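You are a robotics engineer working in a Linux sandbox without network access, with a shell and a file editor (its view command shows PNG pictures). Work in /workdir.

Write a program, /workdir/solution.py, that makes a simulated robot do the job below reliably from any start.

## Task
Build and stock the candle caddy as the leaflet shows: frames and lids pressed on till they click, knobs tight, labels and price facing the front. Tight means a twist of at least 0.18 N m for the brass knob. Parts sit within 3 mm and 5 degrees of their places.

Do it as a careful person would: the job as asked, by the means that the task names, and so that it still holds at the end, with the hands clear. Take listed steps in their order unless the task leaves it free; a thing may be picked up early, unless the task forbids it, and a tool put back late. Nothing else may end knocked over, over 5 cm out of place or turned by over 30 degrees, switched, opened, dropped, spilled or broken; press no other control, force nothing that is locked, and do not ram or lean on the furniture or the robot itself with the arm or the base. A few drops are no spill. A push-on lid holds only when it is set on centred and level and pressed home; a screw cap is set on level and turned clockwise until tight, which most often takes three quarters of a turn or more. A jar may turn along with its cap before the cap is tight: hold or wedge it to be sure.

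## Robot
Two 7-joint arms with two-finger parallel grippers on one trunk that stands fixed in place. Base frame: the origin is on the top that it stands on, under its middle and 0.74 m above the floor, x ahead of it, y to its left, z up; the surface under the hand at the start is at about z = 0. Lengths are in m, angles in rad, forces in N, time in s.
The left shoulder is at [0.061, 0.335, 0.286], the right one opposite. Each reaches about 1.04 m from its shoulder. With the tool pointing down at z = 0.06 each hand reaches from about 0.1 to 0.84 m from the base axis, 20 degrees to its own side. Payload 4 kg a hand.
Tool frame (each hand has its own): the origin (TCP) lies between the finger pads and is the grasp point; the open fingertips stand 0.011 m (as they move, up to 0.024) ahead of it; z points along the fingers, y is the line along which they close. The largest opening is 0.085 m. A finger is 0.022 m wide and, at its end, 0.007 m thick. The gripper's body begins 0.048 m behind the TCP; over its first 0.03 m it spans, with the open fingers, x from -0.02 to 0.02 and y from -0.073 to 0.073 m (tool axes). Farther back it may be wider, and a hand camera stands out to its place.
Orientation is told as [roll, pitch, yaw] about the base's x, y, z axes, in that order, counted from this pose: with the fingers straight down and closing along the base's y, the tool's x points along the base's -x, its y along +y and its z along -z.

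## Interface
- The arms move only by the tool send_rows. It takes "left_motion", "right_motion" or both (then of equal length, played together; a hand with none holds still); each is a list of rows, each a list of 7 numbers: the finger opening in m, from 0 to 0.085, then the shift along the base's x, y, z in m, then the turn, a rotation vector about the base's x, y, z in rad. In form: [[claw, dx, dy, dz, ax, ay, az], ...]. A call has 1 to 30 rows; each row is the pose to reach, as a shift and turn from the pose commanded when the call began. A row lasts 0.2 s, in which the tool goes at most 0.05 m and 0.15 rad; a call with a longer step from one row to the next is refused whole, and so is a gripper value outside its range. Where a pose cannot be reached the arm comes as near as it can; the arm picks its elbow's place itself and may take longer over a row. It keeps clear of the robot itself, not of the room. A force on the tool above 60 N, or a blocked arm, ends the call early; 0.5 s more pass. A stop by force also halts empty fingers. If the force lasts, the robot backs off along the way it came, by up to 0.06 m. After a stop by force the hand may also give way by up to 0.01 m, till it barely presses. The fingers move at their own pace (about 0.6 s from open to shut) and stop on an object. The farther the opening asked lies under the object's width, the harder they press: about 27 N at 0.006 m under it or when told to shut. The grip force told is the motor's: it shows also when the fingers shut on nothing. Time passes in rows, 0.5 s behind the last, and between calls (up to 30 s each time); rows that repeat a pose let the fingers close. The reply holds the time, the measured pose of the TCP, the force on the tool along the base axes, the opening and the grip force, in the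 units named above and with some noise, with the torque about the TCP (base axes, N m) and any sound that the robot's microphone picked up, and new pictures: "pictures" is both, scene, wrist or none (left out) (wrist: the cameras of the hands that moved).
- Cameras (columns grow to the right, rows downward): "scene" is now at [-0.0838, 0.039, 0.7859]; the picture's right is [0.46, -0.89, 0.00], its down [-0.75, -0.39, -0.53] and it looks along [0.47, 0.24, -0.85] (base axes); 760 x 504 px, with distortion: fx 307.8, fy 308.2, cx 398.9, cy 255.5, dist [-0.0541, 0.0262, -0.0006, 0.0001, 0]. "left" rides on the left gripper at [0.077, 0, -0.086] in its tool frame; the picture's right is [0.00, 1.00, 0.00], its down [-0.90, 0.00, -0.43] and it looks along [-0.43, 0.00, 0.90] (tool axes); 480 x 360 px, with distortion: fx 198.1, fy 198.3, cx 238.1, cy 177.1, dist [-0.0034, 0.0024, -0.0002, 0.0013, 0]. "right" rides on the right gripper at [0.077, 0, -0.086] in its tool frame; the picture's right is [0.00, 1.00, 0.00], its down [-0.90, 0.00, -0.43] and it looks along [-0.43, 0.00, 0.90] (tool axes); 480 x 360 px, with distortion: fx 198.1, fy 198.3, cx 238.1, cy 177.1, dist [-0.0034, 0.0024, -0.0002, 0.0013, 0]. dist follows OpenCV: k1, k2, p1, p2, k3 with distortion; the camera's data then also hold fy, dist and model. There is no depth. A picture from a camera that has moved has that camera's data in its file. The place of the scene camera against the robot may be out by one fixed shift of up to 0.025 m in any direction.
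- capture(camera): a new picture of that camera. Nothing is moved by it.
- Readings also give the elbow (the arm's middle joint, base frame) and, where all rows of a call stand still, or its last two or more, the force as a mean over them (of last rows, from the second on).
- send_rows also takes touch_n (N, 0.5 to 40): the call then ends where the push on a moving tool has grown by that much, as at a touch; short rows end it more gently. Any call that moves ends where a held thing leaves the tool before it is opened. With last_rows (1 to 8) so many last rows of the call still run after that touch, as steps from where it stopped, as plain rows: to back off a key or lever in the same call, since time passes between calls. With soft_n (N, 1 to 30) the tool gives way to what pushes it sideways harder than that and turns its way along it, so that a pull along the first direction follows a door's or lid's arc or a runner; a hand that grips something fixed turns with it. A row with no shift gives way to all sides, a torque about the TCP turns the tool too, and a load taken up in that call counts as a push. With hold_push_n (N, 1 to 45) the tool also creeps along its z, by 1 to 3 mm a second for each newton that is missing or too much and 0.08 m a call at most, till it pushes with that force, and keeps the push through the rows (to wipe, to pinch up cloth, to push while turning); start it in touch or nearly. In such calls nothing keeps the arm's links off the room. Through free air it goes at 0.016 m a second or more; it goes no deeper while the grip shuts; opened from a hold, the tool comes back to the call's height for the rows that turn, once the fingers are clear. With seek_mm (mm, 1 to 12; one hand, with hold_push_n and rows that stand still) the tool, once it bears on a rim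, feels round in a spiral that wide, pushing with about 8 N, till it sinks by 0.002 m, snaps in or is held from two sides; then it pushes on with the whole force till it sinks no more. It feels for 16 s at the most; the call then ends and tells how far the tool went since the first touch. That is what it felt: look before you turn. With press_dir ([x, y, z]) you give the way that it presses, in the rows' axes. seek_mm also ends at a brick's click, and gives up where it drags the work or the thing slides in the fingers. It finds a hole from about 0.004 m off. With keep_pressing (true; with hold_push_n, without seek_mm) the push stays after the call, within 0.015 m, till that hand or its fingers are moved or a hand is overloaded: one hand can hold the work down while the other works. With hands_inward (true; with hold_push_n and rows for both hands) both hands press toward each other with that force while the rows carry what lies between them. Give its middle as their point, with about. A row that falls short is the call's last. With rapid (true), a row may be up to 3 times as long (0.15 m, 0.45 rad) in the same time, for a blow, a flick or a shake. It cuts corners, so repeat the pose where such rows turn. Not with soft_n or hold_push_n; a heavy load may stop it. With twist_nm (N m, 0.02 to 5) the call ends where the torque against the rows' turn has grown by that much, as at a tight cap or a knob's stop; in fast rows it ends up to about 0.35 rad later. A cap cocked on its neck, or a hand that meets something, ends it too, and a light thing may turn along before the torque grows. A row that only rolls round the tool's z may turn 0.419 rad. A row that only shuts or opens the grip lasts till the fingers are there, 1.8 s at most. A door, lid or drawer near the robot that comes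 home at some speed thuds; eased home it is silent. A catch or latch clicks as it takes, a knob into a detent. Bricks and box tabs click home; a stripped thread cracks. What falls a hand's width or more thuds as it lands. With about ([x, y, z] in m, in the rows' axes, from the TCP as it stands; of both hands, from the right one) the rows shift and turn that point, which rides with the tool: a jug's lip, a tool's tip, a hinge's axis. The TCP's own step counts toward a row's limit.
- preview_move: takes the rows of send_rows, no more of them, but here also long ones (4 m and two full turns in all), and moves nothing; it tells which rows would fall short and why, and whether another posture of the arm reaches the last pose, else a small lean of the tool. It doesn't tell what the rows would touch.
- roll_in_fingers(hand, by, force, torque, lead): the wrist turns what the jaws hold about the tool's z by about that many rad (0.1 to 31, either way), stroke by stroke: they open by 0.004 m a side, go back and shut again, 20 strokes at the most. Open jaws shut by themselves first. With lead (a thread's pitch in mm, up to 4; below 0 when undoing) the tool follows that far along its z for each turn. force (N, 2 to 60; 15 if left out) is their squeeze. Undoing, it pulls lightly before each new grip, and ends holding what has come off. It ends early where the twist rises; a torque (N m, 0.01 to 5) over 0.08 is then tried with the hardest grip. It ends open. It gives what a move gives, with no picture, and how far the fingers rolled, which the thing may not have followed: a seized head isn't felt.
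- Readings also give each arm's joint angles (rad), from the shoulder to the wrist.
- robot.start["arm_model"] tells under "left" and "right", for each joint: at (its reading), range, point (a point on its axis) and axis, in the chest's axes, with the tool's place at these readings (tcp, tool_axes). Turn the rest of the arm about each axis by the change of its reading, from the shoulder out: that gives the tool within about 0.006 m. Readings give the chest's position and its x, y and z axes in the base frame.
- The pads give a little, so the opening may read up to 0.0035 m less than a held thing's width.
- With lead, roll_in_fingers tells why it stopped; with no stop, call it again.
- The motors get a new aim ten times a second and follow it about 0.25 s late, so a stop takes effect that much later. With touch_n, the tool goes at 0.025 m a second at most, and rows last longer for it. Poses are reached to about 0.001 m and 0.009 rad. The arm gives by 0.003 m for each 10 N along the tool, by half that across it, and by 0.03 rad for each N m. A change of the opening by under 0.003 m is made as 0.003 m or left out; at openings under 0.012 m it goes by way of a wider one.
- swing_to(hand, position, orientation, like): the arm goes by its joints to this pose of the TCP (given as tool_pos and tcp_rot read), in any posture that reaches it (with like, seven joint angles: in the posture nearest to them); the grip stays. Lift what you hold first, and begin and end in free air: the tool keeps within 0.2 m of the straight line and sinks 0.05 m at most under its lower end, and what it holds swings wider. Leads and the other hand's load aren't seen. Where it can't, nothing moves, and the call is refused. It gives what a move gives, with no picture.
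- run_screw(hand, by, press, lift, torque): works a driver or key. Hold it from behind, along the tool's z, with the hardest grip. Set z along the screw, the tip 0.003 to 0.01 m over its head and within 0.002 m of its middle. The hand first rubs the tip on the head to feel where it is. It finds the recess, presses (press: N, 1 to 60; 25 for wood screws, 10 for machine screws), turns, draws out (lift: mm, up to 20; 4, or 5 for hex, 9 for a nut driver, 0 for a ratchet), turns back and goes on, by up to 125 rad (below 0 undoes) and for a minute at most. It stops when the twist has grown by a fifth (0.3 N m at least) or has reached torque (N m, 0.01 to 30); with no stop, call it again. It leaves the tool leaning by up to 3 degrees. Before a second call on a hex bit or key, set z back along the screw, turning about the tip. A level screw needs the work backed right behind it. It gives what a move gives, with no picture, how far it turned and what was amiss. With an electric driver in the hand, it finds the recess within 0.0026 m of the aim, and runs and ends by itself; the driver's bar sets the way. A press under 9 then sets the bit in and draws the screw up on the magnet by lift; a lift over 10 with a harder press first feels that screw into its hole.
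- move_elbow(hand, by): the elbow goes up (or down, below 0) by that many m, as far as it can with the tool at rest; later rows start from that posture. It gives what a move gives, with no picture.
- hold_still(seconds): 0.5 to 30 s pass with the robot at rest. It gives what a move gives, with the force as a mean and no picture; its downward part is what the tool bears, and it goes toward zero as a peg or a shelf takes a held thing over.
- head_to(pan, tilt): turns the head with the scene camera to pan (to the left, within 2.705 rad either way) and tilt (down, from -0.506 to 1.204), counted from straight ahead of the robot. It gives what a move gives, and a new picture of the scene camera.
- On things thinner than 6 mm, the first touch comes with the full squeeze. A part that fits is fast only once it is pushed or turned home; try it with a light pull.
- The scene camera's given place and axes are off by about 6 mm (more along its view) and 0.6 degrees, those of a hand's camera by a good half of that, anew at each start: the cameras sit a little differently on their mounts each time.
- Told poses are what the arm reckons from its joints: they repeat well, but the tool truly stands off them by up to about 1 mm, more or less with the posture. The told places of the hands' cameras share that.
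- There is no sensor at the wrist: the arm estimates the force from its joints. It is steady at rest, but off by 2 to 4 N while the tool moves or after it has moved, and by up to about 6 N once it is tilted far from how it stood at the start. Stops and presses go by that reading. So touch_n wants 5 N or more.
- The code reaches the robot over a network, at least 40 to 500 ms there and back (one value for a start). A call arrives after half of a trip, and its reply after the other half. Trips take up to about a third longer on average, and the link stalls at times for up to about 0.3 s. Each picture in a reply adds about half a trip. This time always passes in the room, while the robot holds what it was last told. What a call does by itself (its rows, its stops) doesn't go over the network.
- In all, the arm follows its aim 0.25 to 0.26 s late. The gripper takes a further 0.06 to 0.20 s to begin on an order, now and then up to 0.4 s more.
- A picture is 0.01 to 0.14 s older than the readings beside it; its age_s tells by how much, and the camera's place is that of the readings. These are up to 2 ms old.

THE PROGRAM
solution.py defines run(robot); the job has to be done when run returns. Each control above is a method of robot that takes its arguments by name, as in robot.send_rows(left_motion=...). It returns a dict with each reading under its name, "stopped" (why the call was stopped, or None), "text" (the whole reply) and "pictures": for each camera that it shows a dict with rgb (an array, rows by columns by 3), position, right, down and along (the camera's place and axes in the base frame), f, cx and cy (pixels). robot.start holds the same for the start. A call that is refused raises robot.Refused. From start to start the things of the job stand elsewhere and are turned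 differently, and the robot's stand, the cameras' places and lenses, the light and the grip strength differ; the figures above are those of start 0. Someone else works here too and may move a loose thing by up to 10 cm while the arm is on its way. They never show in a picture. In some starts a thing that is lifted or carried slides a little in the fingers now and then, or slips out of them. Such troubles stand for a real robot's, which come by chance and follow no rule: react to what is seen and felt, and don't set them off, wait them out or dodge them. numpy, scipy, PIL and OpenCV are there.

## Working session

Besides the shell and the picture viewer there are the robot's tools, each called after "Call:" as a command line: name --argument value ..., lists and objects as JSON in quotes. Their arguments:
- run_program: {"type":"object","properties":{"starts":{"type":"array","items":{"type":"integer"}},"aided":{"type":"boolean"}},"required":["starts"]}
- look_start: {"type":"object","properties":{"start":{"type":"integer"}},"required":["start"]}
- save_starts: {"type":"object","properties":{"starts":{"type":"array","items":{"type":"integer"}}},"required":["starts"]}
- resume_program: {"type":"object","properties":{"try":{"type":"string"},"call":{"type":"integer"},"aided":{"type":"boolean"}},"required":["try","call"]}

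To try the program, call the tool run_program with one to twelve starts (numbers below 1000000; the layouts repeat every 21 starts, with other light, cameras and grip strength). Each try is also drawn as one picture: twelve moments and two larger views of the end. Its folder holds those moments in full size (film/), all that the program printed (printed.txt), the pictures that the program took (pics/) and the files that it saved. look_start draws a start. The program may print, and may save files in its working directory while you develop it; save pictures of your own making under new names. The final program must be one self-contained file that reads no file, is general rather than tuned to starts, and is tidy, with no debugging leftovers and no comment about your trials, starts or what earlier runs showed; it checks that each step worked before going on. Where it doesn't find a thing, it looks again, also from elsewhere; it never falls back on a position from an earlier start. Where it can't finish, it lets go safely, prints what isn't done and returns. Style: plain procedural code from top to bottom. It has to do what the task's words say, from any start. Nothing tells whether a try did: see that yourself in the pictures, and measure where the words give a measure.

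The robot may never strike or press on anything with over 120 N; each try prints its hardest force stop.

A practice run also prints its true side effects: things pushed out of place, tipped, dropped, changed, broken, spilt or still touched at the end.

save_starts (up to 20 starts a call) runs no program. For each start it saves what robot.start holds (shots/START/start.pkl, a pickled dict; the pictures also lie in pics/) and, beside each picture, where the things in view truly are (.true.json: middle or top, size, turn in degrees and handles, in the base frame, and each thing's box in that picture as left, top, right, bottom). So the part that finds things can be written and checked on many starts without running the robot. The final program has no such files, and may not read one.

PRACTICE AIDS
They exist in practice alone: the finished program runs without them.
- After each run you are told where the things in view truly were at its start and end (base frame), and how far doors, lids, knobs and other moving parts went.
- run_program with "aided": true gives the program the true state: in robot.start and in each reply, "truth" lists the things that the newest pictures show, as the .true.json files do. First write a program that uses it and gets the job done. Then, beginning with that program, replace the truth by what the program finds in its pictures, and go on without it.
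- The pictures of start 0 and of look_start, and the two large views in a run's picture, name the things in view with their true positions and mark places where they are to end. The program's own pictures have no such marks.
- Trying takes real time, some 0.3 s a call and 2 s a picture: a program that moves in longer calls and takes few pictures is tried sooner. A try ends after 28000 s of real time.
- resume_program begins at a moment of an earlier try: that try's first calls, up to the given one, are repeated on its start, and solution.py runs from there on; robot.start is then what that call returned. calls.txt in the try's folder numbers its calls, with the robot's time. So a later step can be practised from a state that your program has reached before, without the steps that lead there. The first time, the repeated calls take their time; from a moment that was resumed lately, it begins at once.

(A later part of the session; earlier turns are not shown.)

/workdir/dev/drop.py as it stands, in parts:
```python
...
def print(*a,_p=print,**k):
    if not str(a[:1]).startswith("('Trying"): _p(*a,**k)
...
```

Call:
run_program --starts '[188,189,190,191,192,193,198,201,203,204,205,206]'

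```text
start 188: the program ran to its end; ended at 1473 s after 655 calls; force stops 0; side effects: none; picture: runs/055_start188/film.png
truly, at the start (base frame, m): caddy base middle [0.388, 0.231, 0.018], turned 89.0 degrees; upper tier middle [0.53, 0.25, 0.014], turned 90.0 degrees; wooden handle bar middle [0.233, 0.183, 0.008], turned 85.0 degrees; small brown candle middle [0.391, 0.432, 0.031], turned 130.0 degrees; small green candle middle [0.445, 0.56, 0.031], turned -119.0 degrees; small brown candle middle [0.459, 0.638, 0.031], turned 85.0 degrees; small green candle middle [0.355, 0.52, 0.031], turned -131.0 degrees; small brown candle middle [0.305, 0.641, 0.031], turned 174.0 degrees; chalk price sign middle [0.538, 0.692, 0.023], turned 120.0 degrees; end frame middle [0.244, -0.136, 0.131], turned 72.0 degrees; brass knob middle [0.587, 0.442, 0.012], turned 92.0 degrees; end frame middle [0.272, -0.05, 0.131], turned 72.0 degrees; brass knob middle [0.549, 0.53, 0.012], turned 110.0 degrees; small candle lid middle [0.571, 0.014, 0.009], turned -138.0 degrees; small candle lid middle [0.581, -0.067, 0.009], turned 82.0 degrees; small candle lid middle [0.51, -0.189, 0.009], turned 72.0 degrees
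truly, at the end (base frame, m): caddy base middle [0.388, 0.231, 0.018], turned 89.0 degrees; upper tier middle [0.382, 0.231, 0.142], turned 89.0 degrees; wooden handle bar middle [0.381, 0.23, 0.242], turned 89.0 degrees; small brown candle middle [0.38, 0.146, 0.043], turned 88.0 degrees; small green candle middle [0.38, 0.181, 0.162], turned 90.0 degrees; small brown candle middle [0.383, 0.316, 0.043], turned 89.0 degrees; small green candle middle [0.381, 0.231, 0.043], turned 89.0 degrees; small brown candle middle [0.382, 0.281, 0.162], turned 89.0 degrees; chalk price sign middle [0.439, 0.23, 0.025], turned 88.0 degrees; end frame middle [0.384, 0.376, 0.137], turned 89.0 degrees; brass knob middle [0.378, 0.086, 0.262], turned 28.0 degrees; end frame middle [0.378, 0.086, 0.137], turned 89.0 degrees; brass knob middle [0.384, 0.376, 0.262], turned -158.0 degrees; small candle lid middle [0.381, 0.231, 0.077], turned -112.0 degrees; small candle lid middle [0.383, 0.316, 0.077], turned 103.0 degrees; small candle lid middle [0.382, 0.281, 0.196], turned 117.0 degrees
Trying again: the brown candle is not where it was
The caddy is built and stocked.

start 189: the program ran to its end; ended at 1658 s after 671 calls; force stops 0; side effects: none; picture: runs/055_start189/film.png
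truly, at the start (base frame, m): caddy base middle [0.374, 0.226, 0.018], turned 86.0 degrees; upper tier middle [0.513, 0.259, 0.014], turned 91.0 degrees; wooden handle bar middle [0.18, 0.222, 0.008], turned -94.0 degrees; small brown candle middle [0.438, 0.478, 0.031], turned 98.0 degrees; small green candle middle [0.421, 0.565, 0.031], turned 43.0 degrees; small brown candle middle [0.344, 0.687, 0.031], turned 103.0 degrees; small green candle middle [0.281, 0.519, 0.031], turned 104.0 degrees; small brown candle middle [0.243, 0.618, 0.031], turned 174.0 degrees; chalk price sign middle [0.553, 0.686, 0.023], turned 111.0 degrees; end frame middle [0.278, -0.141, 0.131], turned 82.0 degrees; brass knob middle [0.571, 0.471, 0.012], turned 115.0 degrees; end frame middle [0.29, -0.052, 0.131], turned 82.0 degrees; brass knob middle [0.544, 0.552, 0.012], turned 101.0 degrees; small candle lid middle [0.564, 0.027, 0.009], turned 107.0 degrees; small candle lid middle [0.528, -0.05, 0.009], turned 111.0 degrees; small candle lid middle [0.563, -0.187, 0.009], turned 86.0 degrees
truly, at the end (base frame, m): caddy base middle [0.374, 0.225, 0.018], turned 86.0 degrees; upper tier middle [0.368, 0.225, 0.142], turned 86.0 degrees; wooden handle bar middle [0.367, 0.226, 0.242], turned -94.0 degrees; small brown candle middle [0.361, 0.141, 0.043], turned 87.0 degrees; small green candle middle [0.364, 0.175, 0.162], turned 87.0 degrees; small brown candle middle [0.371, 0.275, 0.162], turned 86.0 degrees; small green candle middle [0.368, 0.226, 0.043], turned 87.0 degrees; small brown candle middle [0.374, 0.31, 0.043], turned 87.0 degrees; chalk price sign middle [0.424, 0.222, 0.025], turned 86.0 degrees; end frame middle [0.378, 0.37, 0.137], turned 86.0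 degrees; brass knob middle [0.357, 0.081, 0.262], turned 50.0 degrees; end frame middle [0.357, 0.081, 0.137], turned 85.0 degrees; brass knob middle [0.378, 0.37, 0.262], turned -169.0 degrees; small candle lid middle [0.368, 0.226, 0.077], turned 102.0 degrees; small candle lid middle [0.374, 0.31, 0.077], turned 131.0 degrees; small candle lid middle [0.371, 0.275, 0.196], turned 127.0 degrees
Trying again: the brown candle is not where it was
Trying again: the fingers have missed the bar
The caddy is built and stocked.

start 190: the program ran to its end; ended at 1658 s after 694 calls; force stops 0; side effects: none; picture: runs/055_start190/film.png
truly, at the start (base frame, m): caddy base middle [0.306, 0.222, 0.018], turned -107.0 degrees; upper tier middle [0.479, 0.245, 0.014], turned 79.0 degrees; wooden handle bar middle [0.12, 0.095, 0.008], turned -101.0 degrees; small brown candle middle [0.388, 0.476, 0.031], turned 98.0 degrees; small green candle middle [0.392, 0.562, 0.031], turned 48.0 degrees; small brown candle middle [0.293, 0.683, 0.031], turned 28.0 degrees; small green candle middle [0.219, 0.52, 0.031], turned 104.0 degrees; small brown candle middle [0.287, 0.604, 0.031], turned 55.0 degrees; chalk price sign middle [0.496, 0.702, 0.023], turned 67.0 degrees; end frame middle [0.268, -0.124, 0.131], turned 78.0 degrees; brass knob middle [0.466, 0.438, 0.012], turned 106.0 degrees; end frame middle [0.286, -0.036, 0.131], turned 78.0 degrees; brass knob middle [0.542, 0.539, 0.012], turned 88.0 degrees; small candle lid middle [0.508, 0.001, 0.009], turned 86.0 degrees; small candle lid middle [0.523, -0.076, 0.009], turned -48.0 degrees; small candle lid middle [0.484, -0.155, 0.009], turned 96.0 degrees
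truly, at the end (base frame, m): caddy base middle [0.306, 0.222, 0.018], turned -107.0 degrees; upper tier middle [0.314, 0.219, 0.142], turned 73.0 degrees; wooden handle bar middle [0.314, 0.219, 0.242], turned -107.0 degrees; small brown candle middle [0.337, 0.301, 0.043], turned -107.0 degrees; small green candle middle [0.313, 0.22, 0.043], turned -106.0 degrees; small brown candle middle [0.299, 0.171, 0.162], turned -107.0 degrees; small green candle middle [0.328, 0.267, 0.162], turned -107.0 degrees; small brown candle middle [0.289, 0.138, 0.043], turned -107.0 degrees; chalk price sign middle [0.258, 0.238, 0.025], turned -107.0 degrees; end frame middle [0.271, 0.081, 0.137], turned 74.0 degrees; brass knob middle [0.354, 0.359, 0.262], turned 94.0 degrees; end frame middle [0.354, 0.359, 0.137], turned 73.0 degrees; brass knob middle [0.271, 0.081, 0.262], turned 31.0 degrees; small candle lid middle [0.313, 0.22, 0.077], turned 92.0 degrees; small candle lid middle [0.328, 0.267, 0.196], turned -18.0 degrees; small candle lid middle [0.299, 0.171, 0.196], turned 123.0 degrees
The caddy is built and stocked.

start 191: the program ran to its end; ended at 1389 s after 629 calls; force stops 0; side effects: none; picture: runs/055_start191/film.png
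truly, at the start (base frame, m): caddy base middle [0.37, 0.21, 0.018], turned 89.0 degrees; upper tier middle [0.569, 0.286, 0.014], turned 85.0 degrees; wooden handle bar middle [0.232, 0.249, 0.008], turned 100.0 degrees; small brown candle middle [0.453, 0.446, 0.031], turned 102.0 degrees; small green candle middle [0.441, 0.56, 0.031], turned 41.0 degrees; small brown candle middle [0.431, 0.647, 0.031], turned -88.0 degrees; small green candle middle [0.35, 0.534, 0.031], turned 163.0 degrees; small brown candle middle [0.348, 0.608, 0.031], turned 89.0 degrees; chalk price sign middle [0.543, 0.654, 0.023], turned 130.0 degrees; end frame middle [0.234, -0.144, 0.131], turned 98.0 degrees; brass knob middle [0.578, 0.512, 0.012], turned 88.0 degrees; end frame middle [0.221, -0.055, 0.131], turned 98.0 degrees; brass knob middle [0.588, 0.567, 0.012], turned 116.0 degrees; small candle lid middle [0.535, 0.045, 0.009], turned 59.0 degrees; small candle lid middle [0.562, -0.068, 0.009], turned 74.0 degrees; small candle lid middle [0.467, -0.22, 0.009], turned 57.0 degrees
truly, at the end (base frame, m): caddy base middle [0.369, 0.21, 0.018], turned 89.0 degrees; upper tier middle [0.361, 0.21, 0.142], turned 89.0 degrees; wooden handle bar middle [0.361, 0.209, 0.242], turned 89.0 degrees; small brown candle middle [0.362, 0.124, 0.043], turned 90.0 degrees; small green candle middle [0.363, 0.209, 0.043], turned 89.0 degrees; small brown candle middle [0.363, 0.295, 0.043], turned 88.0 degrees; small green candle middle [0.36, 0.159, 0.162], turned 90.0 degrees; small brown candle middle [0.361, 0.26, 0.162], turned 90.0 degrees; chalk price sign middle [0.42, 0.209, 0.025], turned 90.0 degrees; end frame middle [0.364, 0.355, 0.137], turned 89.0 degrees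; brass knob middle [0.36, 0.065, 0.262], turned 25.0 degrees; end frame middle [0.36, 0.065, 0.137], turned 89.0 degrees; brass knob middle [0.364, 0.355, 0.262], turned -127.0 degrees; small candle lid middle [0.363, 0.209, 0.077], turned 58.0 degrees; small candle lid middle [0.36, 0.159, 0.196], turned 97.0 degrees; small candle lid middle [0.361, 0.26, 0.196], turned 103.0 degrees
The caddy is built and stocked.

start 192: the program ran to its end; ended at 1486 s after 610 calls; force stops 0; side effects: none; picture: runs/055_start192/film.png
truly, at the start (base frame, m): caddy base middle [0.39, 0.274, 0.018], turned 90.0 degrees; upper tier middle [0.568, 0.233, 0.014], turned 93.0 degrees; wooden handle bar middle [0.266, 0.256, 0.008], turned -101.0 degrees; small brown candle middle [0.432, 0.488, 0.031], turned -16.0 degrees; small green candle middle [0.418, 0.569, 0.031], turned 30.0 degrees; small brown candle middle [0.368, 0.7, 0.031], turned 99.0 degrees; small green candle middle [0.305, 0.525, 0.031], turned 80.0 degrees; small brown candle middle [0.329, 0.617, 0.031], turned 148.0 degrees; chalk price sign middle [0.459, 0.672, 0.023], turned 126.0 degrees; end frame middle [0.257, -0.073, 0.131], turned 124.0 degrees; brass knob middle [0.567, 0.521, 0.012], turned 87.0 degrees; end frame middle [0.206, 0.001, 0.131], turned 124.0 degrees; brass knob middle [0.543, 0.463, 0.012], turned 86.0 degrees; small candle lid middle [0.528, 0.015, 0.009], turned 76.0 degrees; small candle lid middle [0.551, -0.068, 0.009], turned 93.0 degrees; small candle lid middle [0.525, -0.167, 0.009], turned -58.0 degrees
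truly, at the end (base frame, m): caddy base middle [0.39, 0.274, 0.018], turned 90.0 degrees; upper tier middle [0.382, 0.275, 0.142], turned 90.0 degrees; wooden handle bar middle [0.383, 0.274, 0.242], turned -90.0 degrees; small brown candle middle [0.383, 0.189, 0.043], turned 90.0 degrees; small green candle middle [0.383, 0.224, 0.162], turned 90.0 degrees; small brown candle middle [0.383, 0.325, 0.162], turned 90.0 degrees; small green candle middle [0.383, 0.274, 0.043], turned 90.0 degrees; small brown candle middle [0.384, 0.358, 0.043], turned 90.0 degrees; chalk price sign middle [0.441, 0.274, 0.025], turned 90.0 degrees; end frame middle [0.383, 0.419, 0.137], turned -90.0 degrees; brass knob middle [0.383, 0.419, 0.262], turned -178.0 degrees; end frame middle [0.382, 0.129, 0.137], turned 89.0 degrees; brass knob middle [0.382, 0.129, 0.262], turned 24.0 degrees; small candle lid middle [0.383, 0.274, 0.077], turned 98.0 degrees; small candle lid middle [0.384, 0.358, 0.077], turned 137.0 degrees; small candle lid middle [0.383, 0.325, 0.196], turned -14.0 degrees
The caddy is built and stocked.

start 193: the program ran to its end; ended at 2590 s after 1302 calls; force stops 0; side effects: none; picture: runs/055_start193/film.png
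truly, at the start (base frame, m): caddy base middle [0.357, 0.212, 0.018], turned 113.0 degrees; upper tier middle [0.525, 0.303, 0.014], turned 92.0 degrees; wooden handle bar middle [0.199, 0.242, 0.008], turned 86.0 degrees; small brown candle middle [0.404, 0.475, 0.031], turned 31.0 degrees; small green candle middle [0.379, 0.578, 0.031], turned -70.0 degrees; small brown candle middle [0.385, 0.681, 0.031], turned 93.0 degrees; small green candle middle [0.227, 0.533, 0.031], turned 74.0 degrees; small brown candle middle [0.262, 0.636, 0.031], turned 150.0 degrees; chalk price sign middle [0.478, 0.681, 0.023], turned 74.0 degrees; end frame middle [0.241, -0.113, 0.131], turned 87.0 degrees; brass knob middle [0.531, 0.51, 0.012], turned 87.0 degrees; end frame middle [0.246, -0.023, 0.131], turned 87.0 degrees; brass knob middle [0.48, 0.522, 0.012], turned 82.0 degrees; small candle lid middle [0.526, 0.064, 0.009], turned 91.0 degrees; small candle lid middle [0.48, -0.008, 0.009], turned 105.0 degrees; small candle lid middle [0.481, -0.197, 0.009], turned 104.0 degrees
truly, at the end (base frame, m): caddy base middle [0.357, 0.212, 0.018], turned 113.0 degrees; upper tier middle [0.351, 0.209, 0.142], turned 113.0 degrees; wooden handle bar middle [0.349, 0.209, 0.242], turned 112.0 degrees; small brown candle middle [0.383, 0.131, 0.043], turned 112.0 degrees; small green candle middle [0.35, 0.21, 0.043], turned 113.0 degrees; small brown candle middle [0.331, 0.255, 0.162], turned 113.0 degrees; small green candle middle [0.37, 0.163, 0.162], turned 113.0 degrees; small brown candle middle [0.318, 0.288, 0.043], turned 113.0 degrees; chalk price sign middle [0.508, 0.491, 0.017], turned 88.0 degrees; end frame middle [0.295, 0.343, 0.137], turned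 113.0 degrees; brass knob middle [0.295, 0.343, 0.262], turned -156.0 degrees; end frame middle [0.406, 0.075, 0.137], turned 112.0 degrees; brass knob middle [0.406, 0.075, 0.262], turned -4.0 degrees; small candle lid middle [0.35, 0.21, 0.077], turned 95.0 degrees; small candle lid middle [0.318, 0.288, 0.077], turned 128.0 degrees; small candle lid middle [0.331, 0.255, 0.196], turned 127.0 degrees
Trying again: the bar has slipped out
Trying again: the bar has slipped out
Trying again: the bar is not where it was
Trying again: the fingers have missed the bar
Trying again: the sign has slipped out
Trying again: the sign is nowhere to be seen
Trying again: the sign is nowhere to be seen
Trying again: the sign is nowhere to be seen
Trying again: the sign is nowhere to be seen
Trying again: the sign is nowhere to be seen
Trying again: the sign is nowhere to be seen
Trying again: the sign is nowhere to be seen
Trying again: the sign is nowhere to be seen
Trying again: the sign is nowhere to be seen
Trying again: the sign is nowhere to be seen
Trying again: the sign is nowhere to be seen
Stopped: the sign is nowhere to be seen. Not done: price sign.

start 198: the program ran to its end; ended at 1704 s after 720 calls; force stops 0; side effects: none; picture: runs/055_start198/film.png
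truly, at the start (base frame, m): caddy base middle [0.356, 0.222, 0.018], turned -100.0 degrees; upper tier middle [0.51, 0.236, 0.014], turned 90.0 degrees; wooden handle bar middle [0.171, 0.199, 0.008], turned 86.0 degrees; small brown candle middle [0.375, 0.44, 0.031], turned 125.0 degrees; small green candle middle [0.392, 0.529, 0.031], turned 52.0 degrees; small brown candle middle [0.405, 0.649, 0.031], turned 67.0 degrees; small green candle middle [0.253, 0.444, 0.031], turned 77.0 degrees; small brown candle middle [0.244, 0.541, 0.031], turned 115.0 degrees; chalk price sign middle [0.501, 0.583, 0.023], turned 120.0 degrees; end frame middle [0.246, -0.194, 0.131], turned 114.0 degrees; brass knob middle [0.535, 0.429, 0.012], turned 96.0 degrees; end frame middle [0.209, -0.111, 0.131], turned 114.0 degrees; brass knob middle [0.486, 0.439, 0.012], turned 67.0 degrees; small candle lid middle [0.51, -0.007, 0.009], turned 98.0 degrees; small candle lid middle [0.525, -0.11, 0.009], turned 102.0 degrees; small candle lid middle [0.427, -0.224, 0.009], turned 83.0 degrees
truly, at the end (base frame, m): caddy base middle [0.356, 0.222, 0.018], turned -100.0 degrees; upper tier middle [0.364, 0.221, 0.142], turned 80.0 degrees; wooden handle bar middle [0.364, 0.221, 0.242], turned 80.0 degrees; small brown candle middle [0.379, 0.303, 0.043], turned -101.0 degrees; small green candle middle [0.365, 0.22, 0.043], turned -100.0 degrees; small brown candle middle [0.356, 0.171, 0.162], turned -100.0 degrees; small green candle middle [0.373, 0.269, 0.162], turned -100.0 degrees; small brown candle middle [0.349, 0.137, 0.043], turned -101.0 degrees; chalk price sign middle [0.307, 0.232, 0.025], turned -100.0 degrees; end frame middle [0.338, 0.078, 0.137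], turned 79.0 degrees; brass knob middle [0.338, 0.078, 0.262], turned 65.0 degrees; end frame middle [0.389, 0.363, 0.137], turned -100.0 degrees; brass knob middle [0.389, 0.363, 0.262], turned 58.0 degrees; small candle lid middle [0.365, 0.22, 0.077], turned 110.0 degrees; small candle lid middle [0.373, 0.269, 0.196], turned 136.0 degrees; small candle lid middle [0.356, 0.171, 0.196], turned 94.0 degrees
The caddy is built and stocked.

start 201: the program ran to its end; ended at 1373 s after 595 calls; force stops 0; side effects: none; picture: runs/055_start201/film.png
truly, at the start (base frame, m): caddy base middle [0.403, 0.223, 0.018], turned 96.0 degrees; upper tier middle [0.549, 0.275, 0.014], turned 89.0 degrees; wooden handle bar middle [0.233, 0.236, 0.008], turned 84.0 degrees; small brown candle middle [0.434, 0.487, 0.031], turned 136.0 degrees; small green candle middle [0.458, 0.58, 0.031], turned 177.0 degrees; small brown candle middle [0.406, 0.675, 0.031], turned 117.0 degrees; small green candle middle [0.333, 0.514, 0.031], turned 81.0 degrees; small brown candle middle [0.319, 0.656, 0.031], turned 171.0 degrees; chalk price sign middle [0.569, 0.688, 0.023], turned 111.0 degrees; end frame middle [0.329, -0.088, 0.131], turned 119.0 degrees; brass knob middle [0.502, 0.465, 0.012], turned 98.0 degrees; end frame middle [0.285, -0.01, 0.131], turned 119.0 degrees; brass knob middle [0.527, 0.574, 0.012], turned 71.0 degrees; small candle lid middle [0.528, 0.035, 0.009], turned 95.0 degrees; small candle lid middle [0.563, -0.062, 0.009], turned -175.0 degrees; small candle lid middle [0.454, -0.189, 0.009], turned -150.0 degrees
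truly, at the end (base frame, m): caddy base middle [0.403, 0.223, 0.018], turned 96.0 degrees; upper tier middle [0.396, 0.221, 0.142], turned 97.0 degrees; wooden handle bar middle [0.396, 0.221, 0.242], turned 97.0 degrees; small brown candle middle [0.406, 0.137, 0.043], turned 97.0 degrees; small green candle middle [0.402, 0.172, 0.162], turned 96.0 degrees; small brown candle middle [0.391, 0.271, 0.162], turned 96.0 degrees; small green candle middle [0.397, 0.221, 0.043], turned 97.0 degrees; small brown candle middle [0.387, 0.307, 0.043], turned 96.0 degrees; chalk price sign middle [0.453, 0.229, 0.025], turned 96.0 degrees; end frame middle [0.38, 0.366, 0.137], turned 96.0 degrees; brass knob middle [0.412, 0.078, 0.262], turned 14.0 degrees; end frame middle [0.412, 0.078, 0.137], turned 96.0 degrees; brass knob middle [0.38, 0.366, 0.262], turned -169.0 degrees; small candle lid middle [0.397, 0.221, 0.077], turned 102.0 degrees; small candle lid middle [0.402, 0.172, 0.196], turned -146.0 degrees; small candle lid middle [0.391, 0.271, 0.196], turned -99.0 degrees
The caddy is built and stocked.

start 203: the program ran to its end; ended at 1555 s after 686 calls; force stops 0; side effects: none; picture: runs/055_start203/film.png
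truly, at the start (base frame, m): caddy base middle [0.322, 0.238, 0.018], turned 92.0 degrees; upper tier middle [0.494, 0.296, 0.014], turned 82.0 degrees; wooden handle bar middle [0.203, 0.291, 0.008], turned 99.0 degrees; small brown candle middle [0.396, 0.493, 0.031], turned 101.0 degrees; small green candle middle [0.386, 0.578, 0.031], turned 44.0 degrees; small brown candle middle [0.394, 0.7, 0.031], turned 121.0 degrees; small green candle middle [0.255, 0.516, 0.031], turned -36.0 degrees; small brown candle middle [0.193, 0.634, 0.031], turned 175.0 degrees; chalk price sign middle [0.545, 0.684, 0.023], turned 90.0 degrees; end frame middle [0.176, -0.079, 0.131], turned 113.0 degrees; brass knob middle [0.498, 0.5, 0.012], turned 123.0 degrees; end frame middle [0.141, 0.004, 0.131], turned 113.0 degrees; brass knob middle [0.524, 0.562, 0.012], turned 91.0 degrees; small candle lid middle [0.519, 0.085, 0.009], turned 59.0 degrees; small candle lid middle [0.519, -0.044, 0.009], turned 91.0 degrees; small candle lid middle [0.501, -0.124, 0.009], turned 125.0 degrees
truly, at the end (base frame, m): caddy base middle [0.322, 0.238, 0.018], turned 91.0 degrees; upper tier middle [0.315, 0.237, 0.142], turned 91.0 degrees; wooden handle bar middle [0.315, 0.238, 0.242], turned 91.0 degrees; small brown candle middle [0.318, 0.153, 0.043], turned 92.0 degrees; small green candle middle [0.316, 0.187, 0.162], turned 92.0 degrees; small brown candle middle [0.314, 0.285, 0.162], turned 92.0 degrees; small green candle middle [0.315, 0.238, 0.043], turned 92.0 degrees; small brown candle middle [0.312, 0.322, 0.043], turned 91.0 degrees; chalk price sign middle [0.372, 0.239, 0.025], turned 92.0 degrees; end frame middle [0.311, 0.383, 0.137], turned -88.0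 degrees; brass knob middle [0.318, 0.093, 0.262], turned 92.0 degrees; end frame middle [0.318, 0.093, 0.137], turned 91.0 degrees; brass knob middle [0.311, 0.383, 0.262], turned -153.0 degrees; small candle lid middle [0.315, 0.238, 0.077], turned 60.0 degrees; small candle lid middle [0.316, 0.187, 0.196], turned 114.0 degrees; small candle lid middle [0.314, 0.285, 0.196], turned 149.0 degrees
Trying again: the brown candle is not where it was
Trying again: the right hand fell short
The caddy is built and stocked.

start 204: the program ran to its end; ended at 1423 s after 588 calls; force stops 0; side effects: none; picture: runs/055_start204/film.png
truly, at the start (base frame, m): caddy base middle [0.393, 0.266, 0.018], turned 95.0 degrees; upper tier middle [0.559, 0.29, 0.014], turned 95.0 degrees; wooden handle bar middle [0.229, 0.248, 0.008], turned 90.0 degrees; small brown candle middle [0.429, 0.477, 0.031], turned 128.0 degrees; small green candle middle [0.437, 0.58, 0.031], turned 58.0 degrees; small brown candle middle [0.45, 0.661, 0.031], turned -164.0 degrees; small green candle middle [0.201, 0.483, 0.031], turned 90.0 degrees; small brown candle middle [0.281, 0.627, 0.031], turned 166.0 degrees; chalk price sign middle [0.558, 0.618, 0.023], turned 66.0 degrees; end frame middle [0.292, -0.143, 0.131], turned 100.0 degrees; brass knob middle [0.496, 0.509, 0.012], turned 102.0 degrees; end frame middle [0.277, -0.054, 0.131], turned 100.0 degrees; brass knob middle [0.582, 0.514, 0.012], turned -14.0 degrees; small candle lid middle [0.572, 0.019, 0.009], turned 87.0 degrees; small candle lid middle [0.542, -0.053, 0.009], turned 72.0 degrees; small candle lid middle [0.463, -0.216, 0.009], turned 61.0 degrees
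truly, at the end (base frame, m): caddy base middle [0.392, 0.266, 0.018], turned 95.0 degrees; upper tier middle [0.386, 0.265, 0.142], turned 95.0 degrees; wooden handle bar middle [0.385, 0.266, 0.242], turned 95.0 degrees; small brown candle middle [0.393, 0.181, 0.043], turned 95.0 degrees; small green candle middle [0.385, 0.265, 0.043], turned 95.0 degrees; small brown candle middle [0.38, 0.316, 0.162], turned 95.0 degrees; small green candle middle [0.39, 0.216, 0.162], turned 95.0 degrees; small brown candle middle [0.378, 0.35, 0.043], turned 95.0 degrees; chalk price sign middle [0.443, 0.27, 0.025], turned 95.0 degrees; end frame middle [0.372, 0.41, 0.137], turned 95.0 degrees; brass knob middle [0.398, 0.121, 0.262], turned 15.0 degrees; end frame middle [0.398, 0.121, 0.137], turned 95.0 degrees; brass knob middle [0.372, 0.41, 0.262], turned 84.0 degrees; small candle lid middle [0.385, 0.265, 0.077], turned 114.0 degrees; small candle lid middle [0.39, 0.216, 0.196], turned 100.0 degrees; small candle lid middle [0.38, 0.316, 0.196], turned 111.0 degrees
The caddy is built and stocked.

start 205: the program ran to its end; ended at 1535 s after 722 calls; force stops 0; side effects: none; picture: runs/055_start205/film.png
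truly, at the start (base frame, m): caddy base middle [0.433, 0.224, 0.018], turned 82.0 degrees; upper tier middle [0.577, 0.223, 0.014], turned 95.0 degrees; wooden handle bar middle [0.248, 0.312, 0.008], turned 93.0 degrees; small brown candle middle [0.455, 0.434, 0.031], turned 126.0 degrees; small green candle middle [0.445, 0.536, 0.031], turned 57.0 degrees; small brown candle middle [0.457, 0.694, 0.031], turned 100.0 degrees; small green candle middle [0.325, 0.465, 0.031], turned 70.0 degrees; small brown candle middle [0.38, 0.639, 0.031], turned 73.0 degrees; chalk price sign middle [0.561, 0.624, 0.023], turned 72.0 degrees; end frame middle [0.287, -0.088, 0.131], turned 130.0 degrees; brass knob middle [0.528, 0.513, 0.012], turned 111.0 degrees; end frame middle [0.23, -0.019, 0.131], turned 130.0 degrees; brass knob middle [0.584, 0.455, 0.012], turned -16.0 degrees; small candle lid middle [0.575, 0.014, 0.009], turned 78.0 degrees; small candle lid middle [0.562, -0.063, 0.009], turned 104.0 degrees; small candle lid middle [0.539, -0.173, 0.009], turned 100.0 degrees
truly, at the end (base frame, m): caddy base middle [0.433, 0.224, 0.018], turned 82.0 degrees; upper tier middle [0.426, 0.226, 0.142], turned 81.0 degrees; wooden handle bar middle [0.427, 0.225, 0.242], turned 82.0 degrees; small brown candle middle [0.413, 0.141, 0.043], turned 81.0 degrees; small green candle middle [0.419, 0.176, 0.162], turned 82.0 degrees; small brown candle middle [0.434, 0.275, 0.162], turned 83.0 degrees; small green candle middle [0.425, 0.225, 0.043], turned 81.0 degrees; small brown candle middle [0.438, 0.309, 0.043], turned 82.0 degrees; chalk price sign middle [0.484, 0.217, 0.025], turned 81.0 degrees; end frame middle [0.447, 0.368, 0.137], turned -99.0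 degrees; brass knob middle [0.447, 0.368, 0.262], turned 76.0 degrees; end frame middle [0.405, 0.081, 0.137], turned 82.0 degrees; brass knob middle [0.405, 0.081, 0.262], turned -90.0 degrees; small candle lid middle [0.425, 0.225, 0.077], turned 92.0 degrees; small candle lid middle [0.419, 0.176, 0.196], turned 118.0 degrees; small candle lid middle [0.434, 0.275, 0.196], turned 137.0 degrees
Trying again: the green candle has slipped out
Trying again: the knob has slipped out
The caddy is built and stocked.

start 206: the program ran to its end; ended at 1647 s after 621 calls; force stops 0; side effects: none; picture: runs/055_start206/film.png
truly, at the start (base frame, m): caddy base middle [0.41, 0.238, 0.018], turned 94.0 degrees; upper tier middle [0.569, 0.303, 0.014], turned -91.0 degrees; wooden handle bar middle [0.254, 0.232, 0.008], turned 83.0 degrees; small brown candle middle [0.438, 0.45, 0.031], turned 138.0 degrees; small green candle middle [0.459, 0.548, 0.031], turned 22.0 degrees; small brown candle middle [0.367, 0.699, 0.031], turned 146.0 degrees; small green candle middle [0.313, 0.466, 0.031], turned 26.0 degrees; small brown candle middle [0.37, 0.615, 0.031], turned 135.0 degrees; chalk price sign middle [0.459, 0.722, 0.023], turned 66.0 degrees; end frame middle [0.319, -0.126, 0.131], turned 95.0 degrees; brass knob middle [0.526, 0.492, 0.012], turned 99.0 degrees; end frame middle [0.311, -0.036, 0.131], turned 95.0 degrees; brass knob middle [0.577, 0.516, 0.012], turned -3.0 degrees; small candle lid middle [0.582, 0.015, 0.009], turned 95.0 degrees; small candle lid middle [0.53, -0.081, 0.009], turned 90.0 degrees; small candle lid middle [0.532, -0.165, 0.009], turned 123.0 degrees
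truly, at the end (base frame, m): caddy base middle [0.41, 0.238, 0.018], turned 94.0 degrees; upper tier middle [0.404, 0.237, 0.142], turned -85.0 degrees; wooden handle bar middle [0.403, 0.238, 0.242], turned 95.0 degrees; small brown candle middle [0.41, 0.154, 0.043], turned 95.0 degrees; small green candle middle [0.409, 0.189, 0.162], turned 94.0 degrees; small brown candle middle [0.401, 0.287, 0.162], turned 95.0 degrees; small green candle middle [0.404, 0.238, 0.043], turned 96.0 degrees; small brown candle middle [0.398, 0.322, 0.043], turned 95.0 degrees; chalk price sign middle [0.461, 0.242, 0.025], turned 95.0 degrees; end frame middle [0.392, 0.383, 0.137], turned 94.0 degrees; brass knob middle [0.415, 0.093, 0.262], turned 18.0 degrees; end frame middle [0.415, 0.093, 0.137], turned 94.0 degrees; brass knob middle [0.392, 0.383, 0.262], turned 119.0 degrees; small candle lid middle [0.404, 0.238, 0.077], turned 123.0 degrees; small candle lid middle [0.409, 0.189, 0.196], turned 116.0 degrees; small candle lid middle [0.401, 0.287, 0.196], turned 150.0 degrees
Trying again: the fingers have missed the frame
Trying again: the fingers have missed the tier
Trying again: the tier is not where it was
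The caddy is built and stocked.
```

```bash
cd /workdir && cmp solution.py bak/solution_1405.py && python3 -m py_compile solution.py && echo ok; ls runs | grep '^055'; ls runs/055_start188 runs/055_start188/film; cat tmp/sc.py | head -60
```

```text
ok
055_start188
055_start189
055_start190
055_start191
055_start192
055_start193
055_start198
055_start201
055_start203
055_start204
055_start205
055_start206
runs/055_start188:
calls.txt
film
film.png
pics
printed.txt
solution.py

runs/055_start188/film:
00_0s.png
01_44s.png
02_96s.png
03_142s.png
04_210s.png
05_334s.png
06_464s.png
07_712s.png
08_832s.png
09_998s.png
10_1272s.png
11_1473s.png
import sys,numpy as np
sys.path.insert(0,'dev')
from score import score
for l in open(sys.argv[1]):
    s,r=l.split(':')
    T=[]
    for p in r.split(';'):
        w=p.split(); T.append(dict(name=w[0],centre=[float(x) for x in w[1:4]],yaw=float(w[4])))
    S=score(T)
    worst=max(S,key=lambda x:np.linalg.norm(x[1]))
    print(s,'worst',worst[0],round(float(np.linalg.norm(worst[1])),1),'mm; max turn',round(max(abs(x[2]) for x in S),1),' | ',' '.join(f"{n}({e[0]:.1f},{e[1]:.1f})" for n,e,dy,t in S if np.linalg.norm(e)>1.6))
```

```bash
cd /workdir && python3 - <<'E'
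import glob
from PIL import Image, ImageDraw
ds=sorted(glob.glob('runs/055_start*'))
ds=[d for d in ds if glob.glob(d+'/film/*')]
ims=[]
for d in ds:
    f=sorted(glob.glob(d+'/film/11_*.png'))
    if not f: f=sorted(glob.glob(d+'/film/*.png'))
    im=Image.open(f[-1]).convert('RGB'); im.thumbnail((520,400))
    ImageDraw.Draw(im).text((4,4),d[-8:],fill=(255,0,0)); ims.append(im)
w,h=ims[0].size
S=Image.new('RGB',(w*4,h*3))
for i,im in enumerate(ims): S.paste(im,((i%4)*w,(i//4)*h))
S.save('tmp/sheet055.png'); print(S.size,len(ims))
E
```

```text
(2080, 975) 12
```

View /workdir/tmp/sheet055.png

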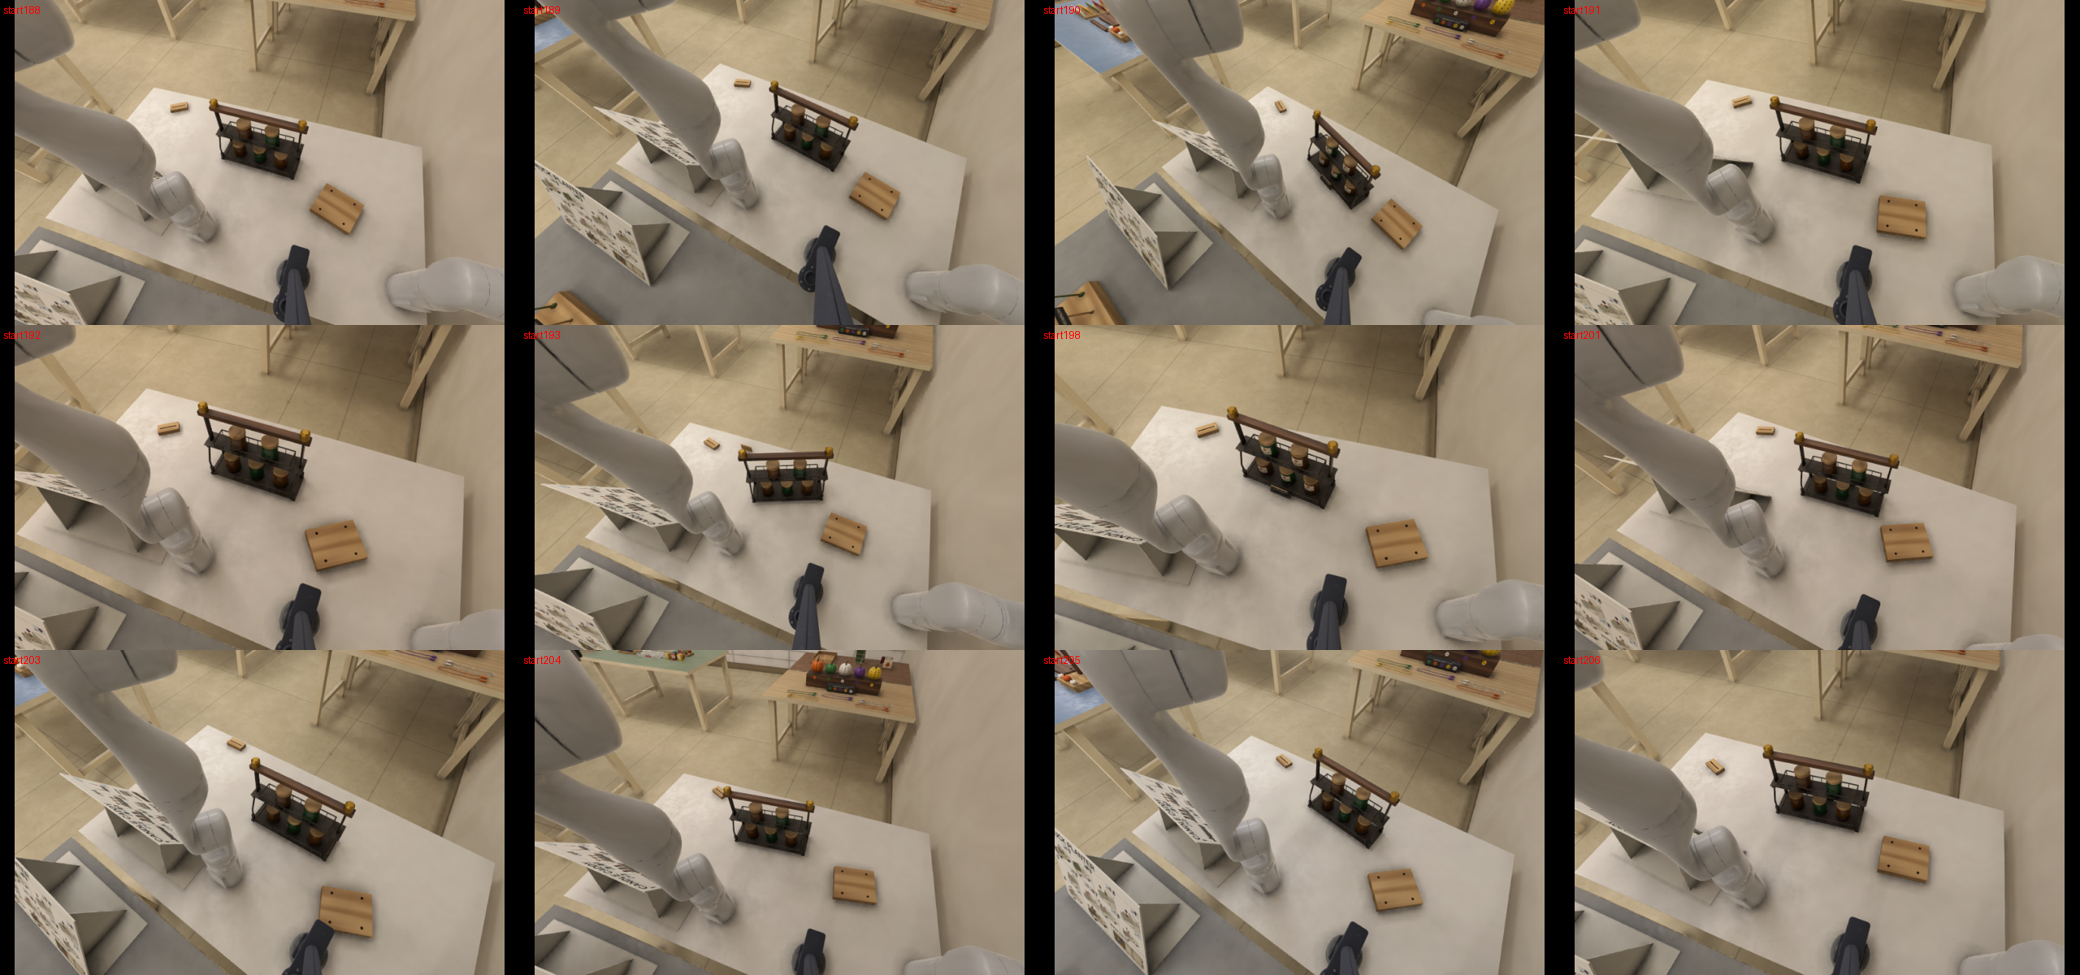

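```bash
cd /workdir && for d in runs/055_start*; do echo "== $d"; cmp solution.py $d/solution.py; tail -n 12 $d/printed.txt; done
```

```text
== runs/055_start188
Trying again: the brown candle is not where it was
The caddy is built and stocked.
== runs/055_start189
Trying again: the brown candle is not where it was
Trying again: the fingers have missed the bar
The caddy is built and stocked.
== runs/055_start190
The caddy is built and stocked.
== runs/055_start191
The caddy is built and stocked.
== runs/055_start192
The caddy is built and stocked.
== runs/055_start193
Trying again: the sign is nowhere to be seen
Trying again: the sign is nowhere to be seen
Trying again: the sign is nowhere to be seen
Trying again: the sign is nowhere to be seen
Trying again: the sign is nowhere to be seen
Trying again: the sign is nowhere to be seen
Trying again: the sign is nowhere to be seen
Trying again: the sign is nowhere to be seen
Trying again: the sign is nowhere to be seen
Trying again: the sign is nowhere to be seen
Trying again: the sign is nowhere to be seen
Stopped: the sign is nowhere to be seen. Not done: price sign.
== runs/055_start198
The caddy is built and stocked.
== runs/055_start201
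The caddy is built and stocked.
== runs/055_start203
Trying again: the brown candle is not where it was
Trying again: the right hand fell short
The caddy is built and stocked.
== runs/055_start204
The caddy is built and stocked.
== runs/055_start205
Trying again: the green candle has slipped out
Trying again: the knob has slipped out
The caddy is built and stocked.
== runs/055_start206
Trying again: the fingers have missed the frame
Trying again: the fingers have missed the tier
Trying again: the tier is not where it was
The caddy is built and stocked.
```

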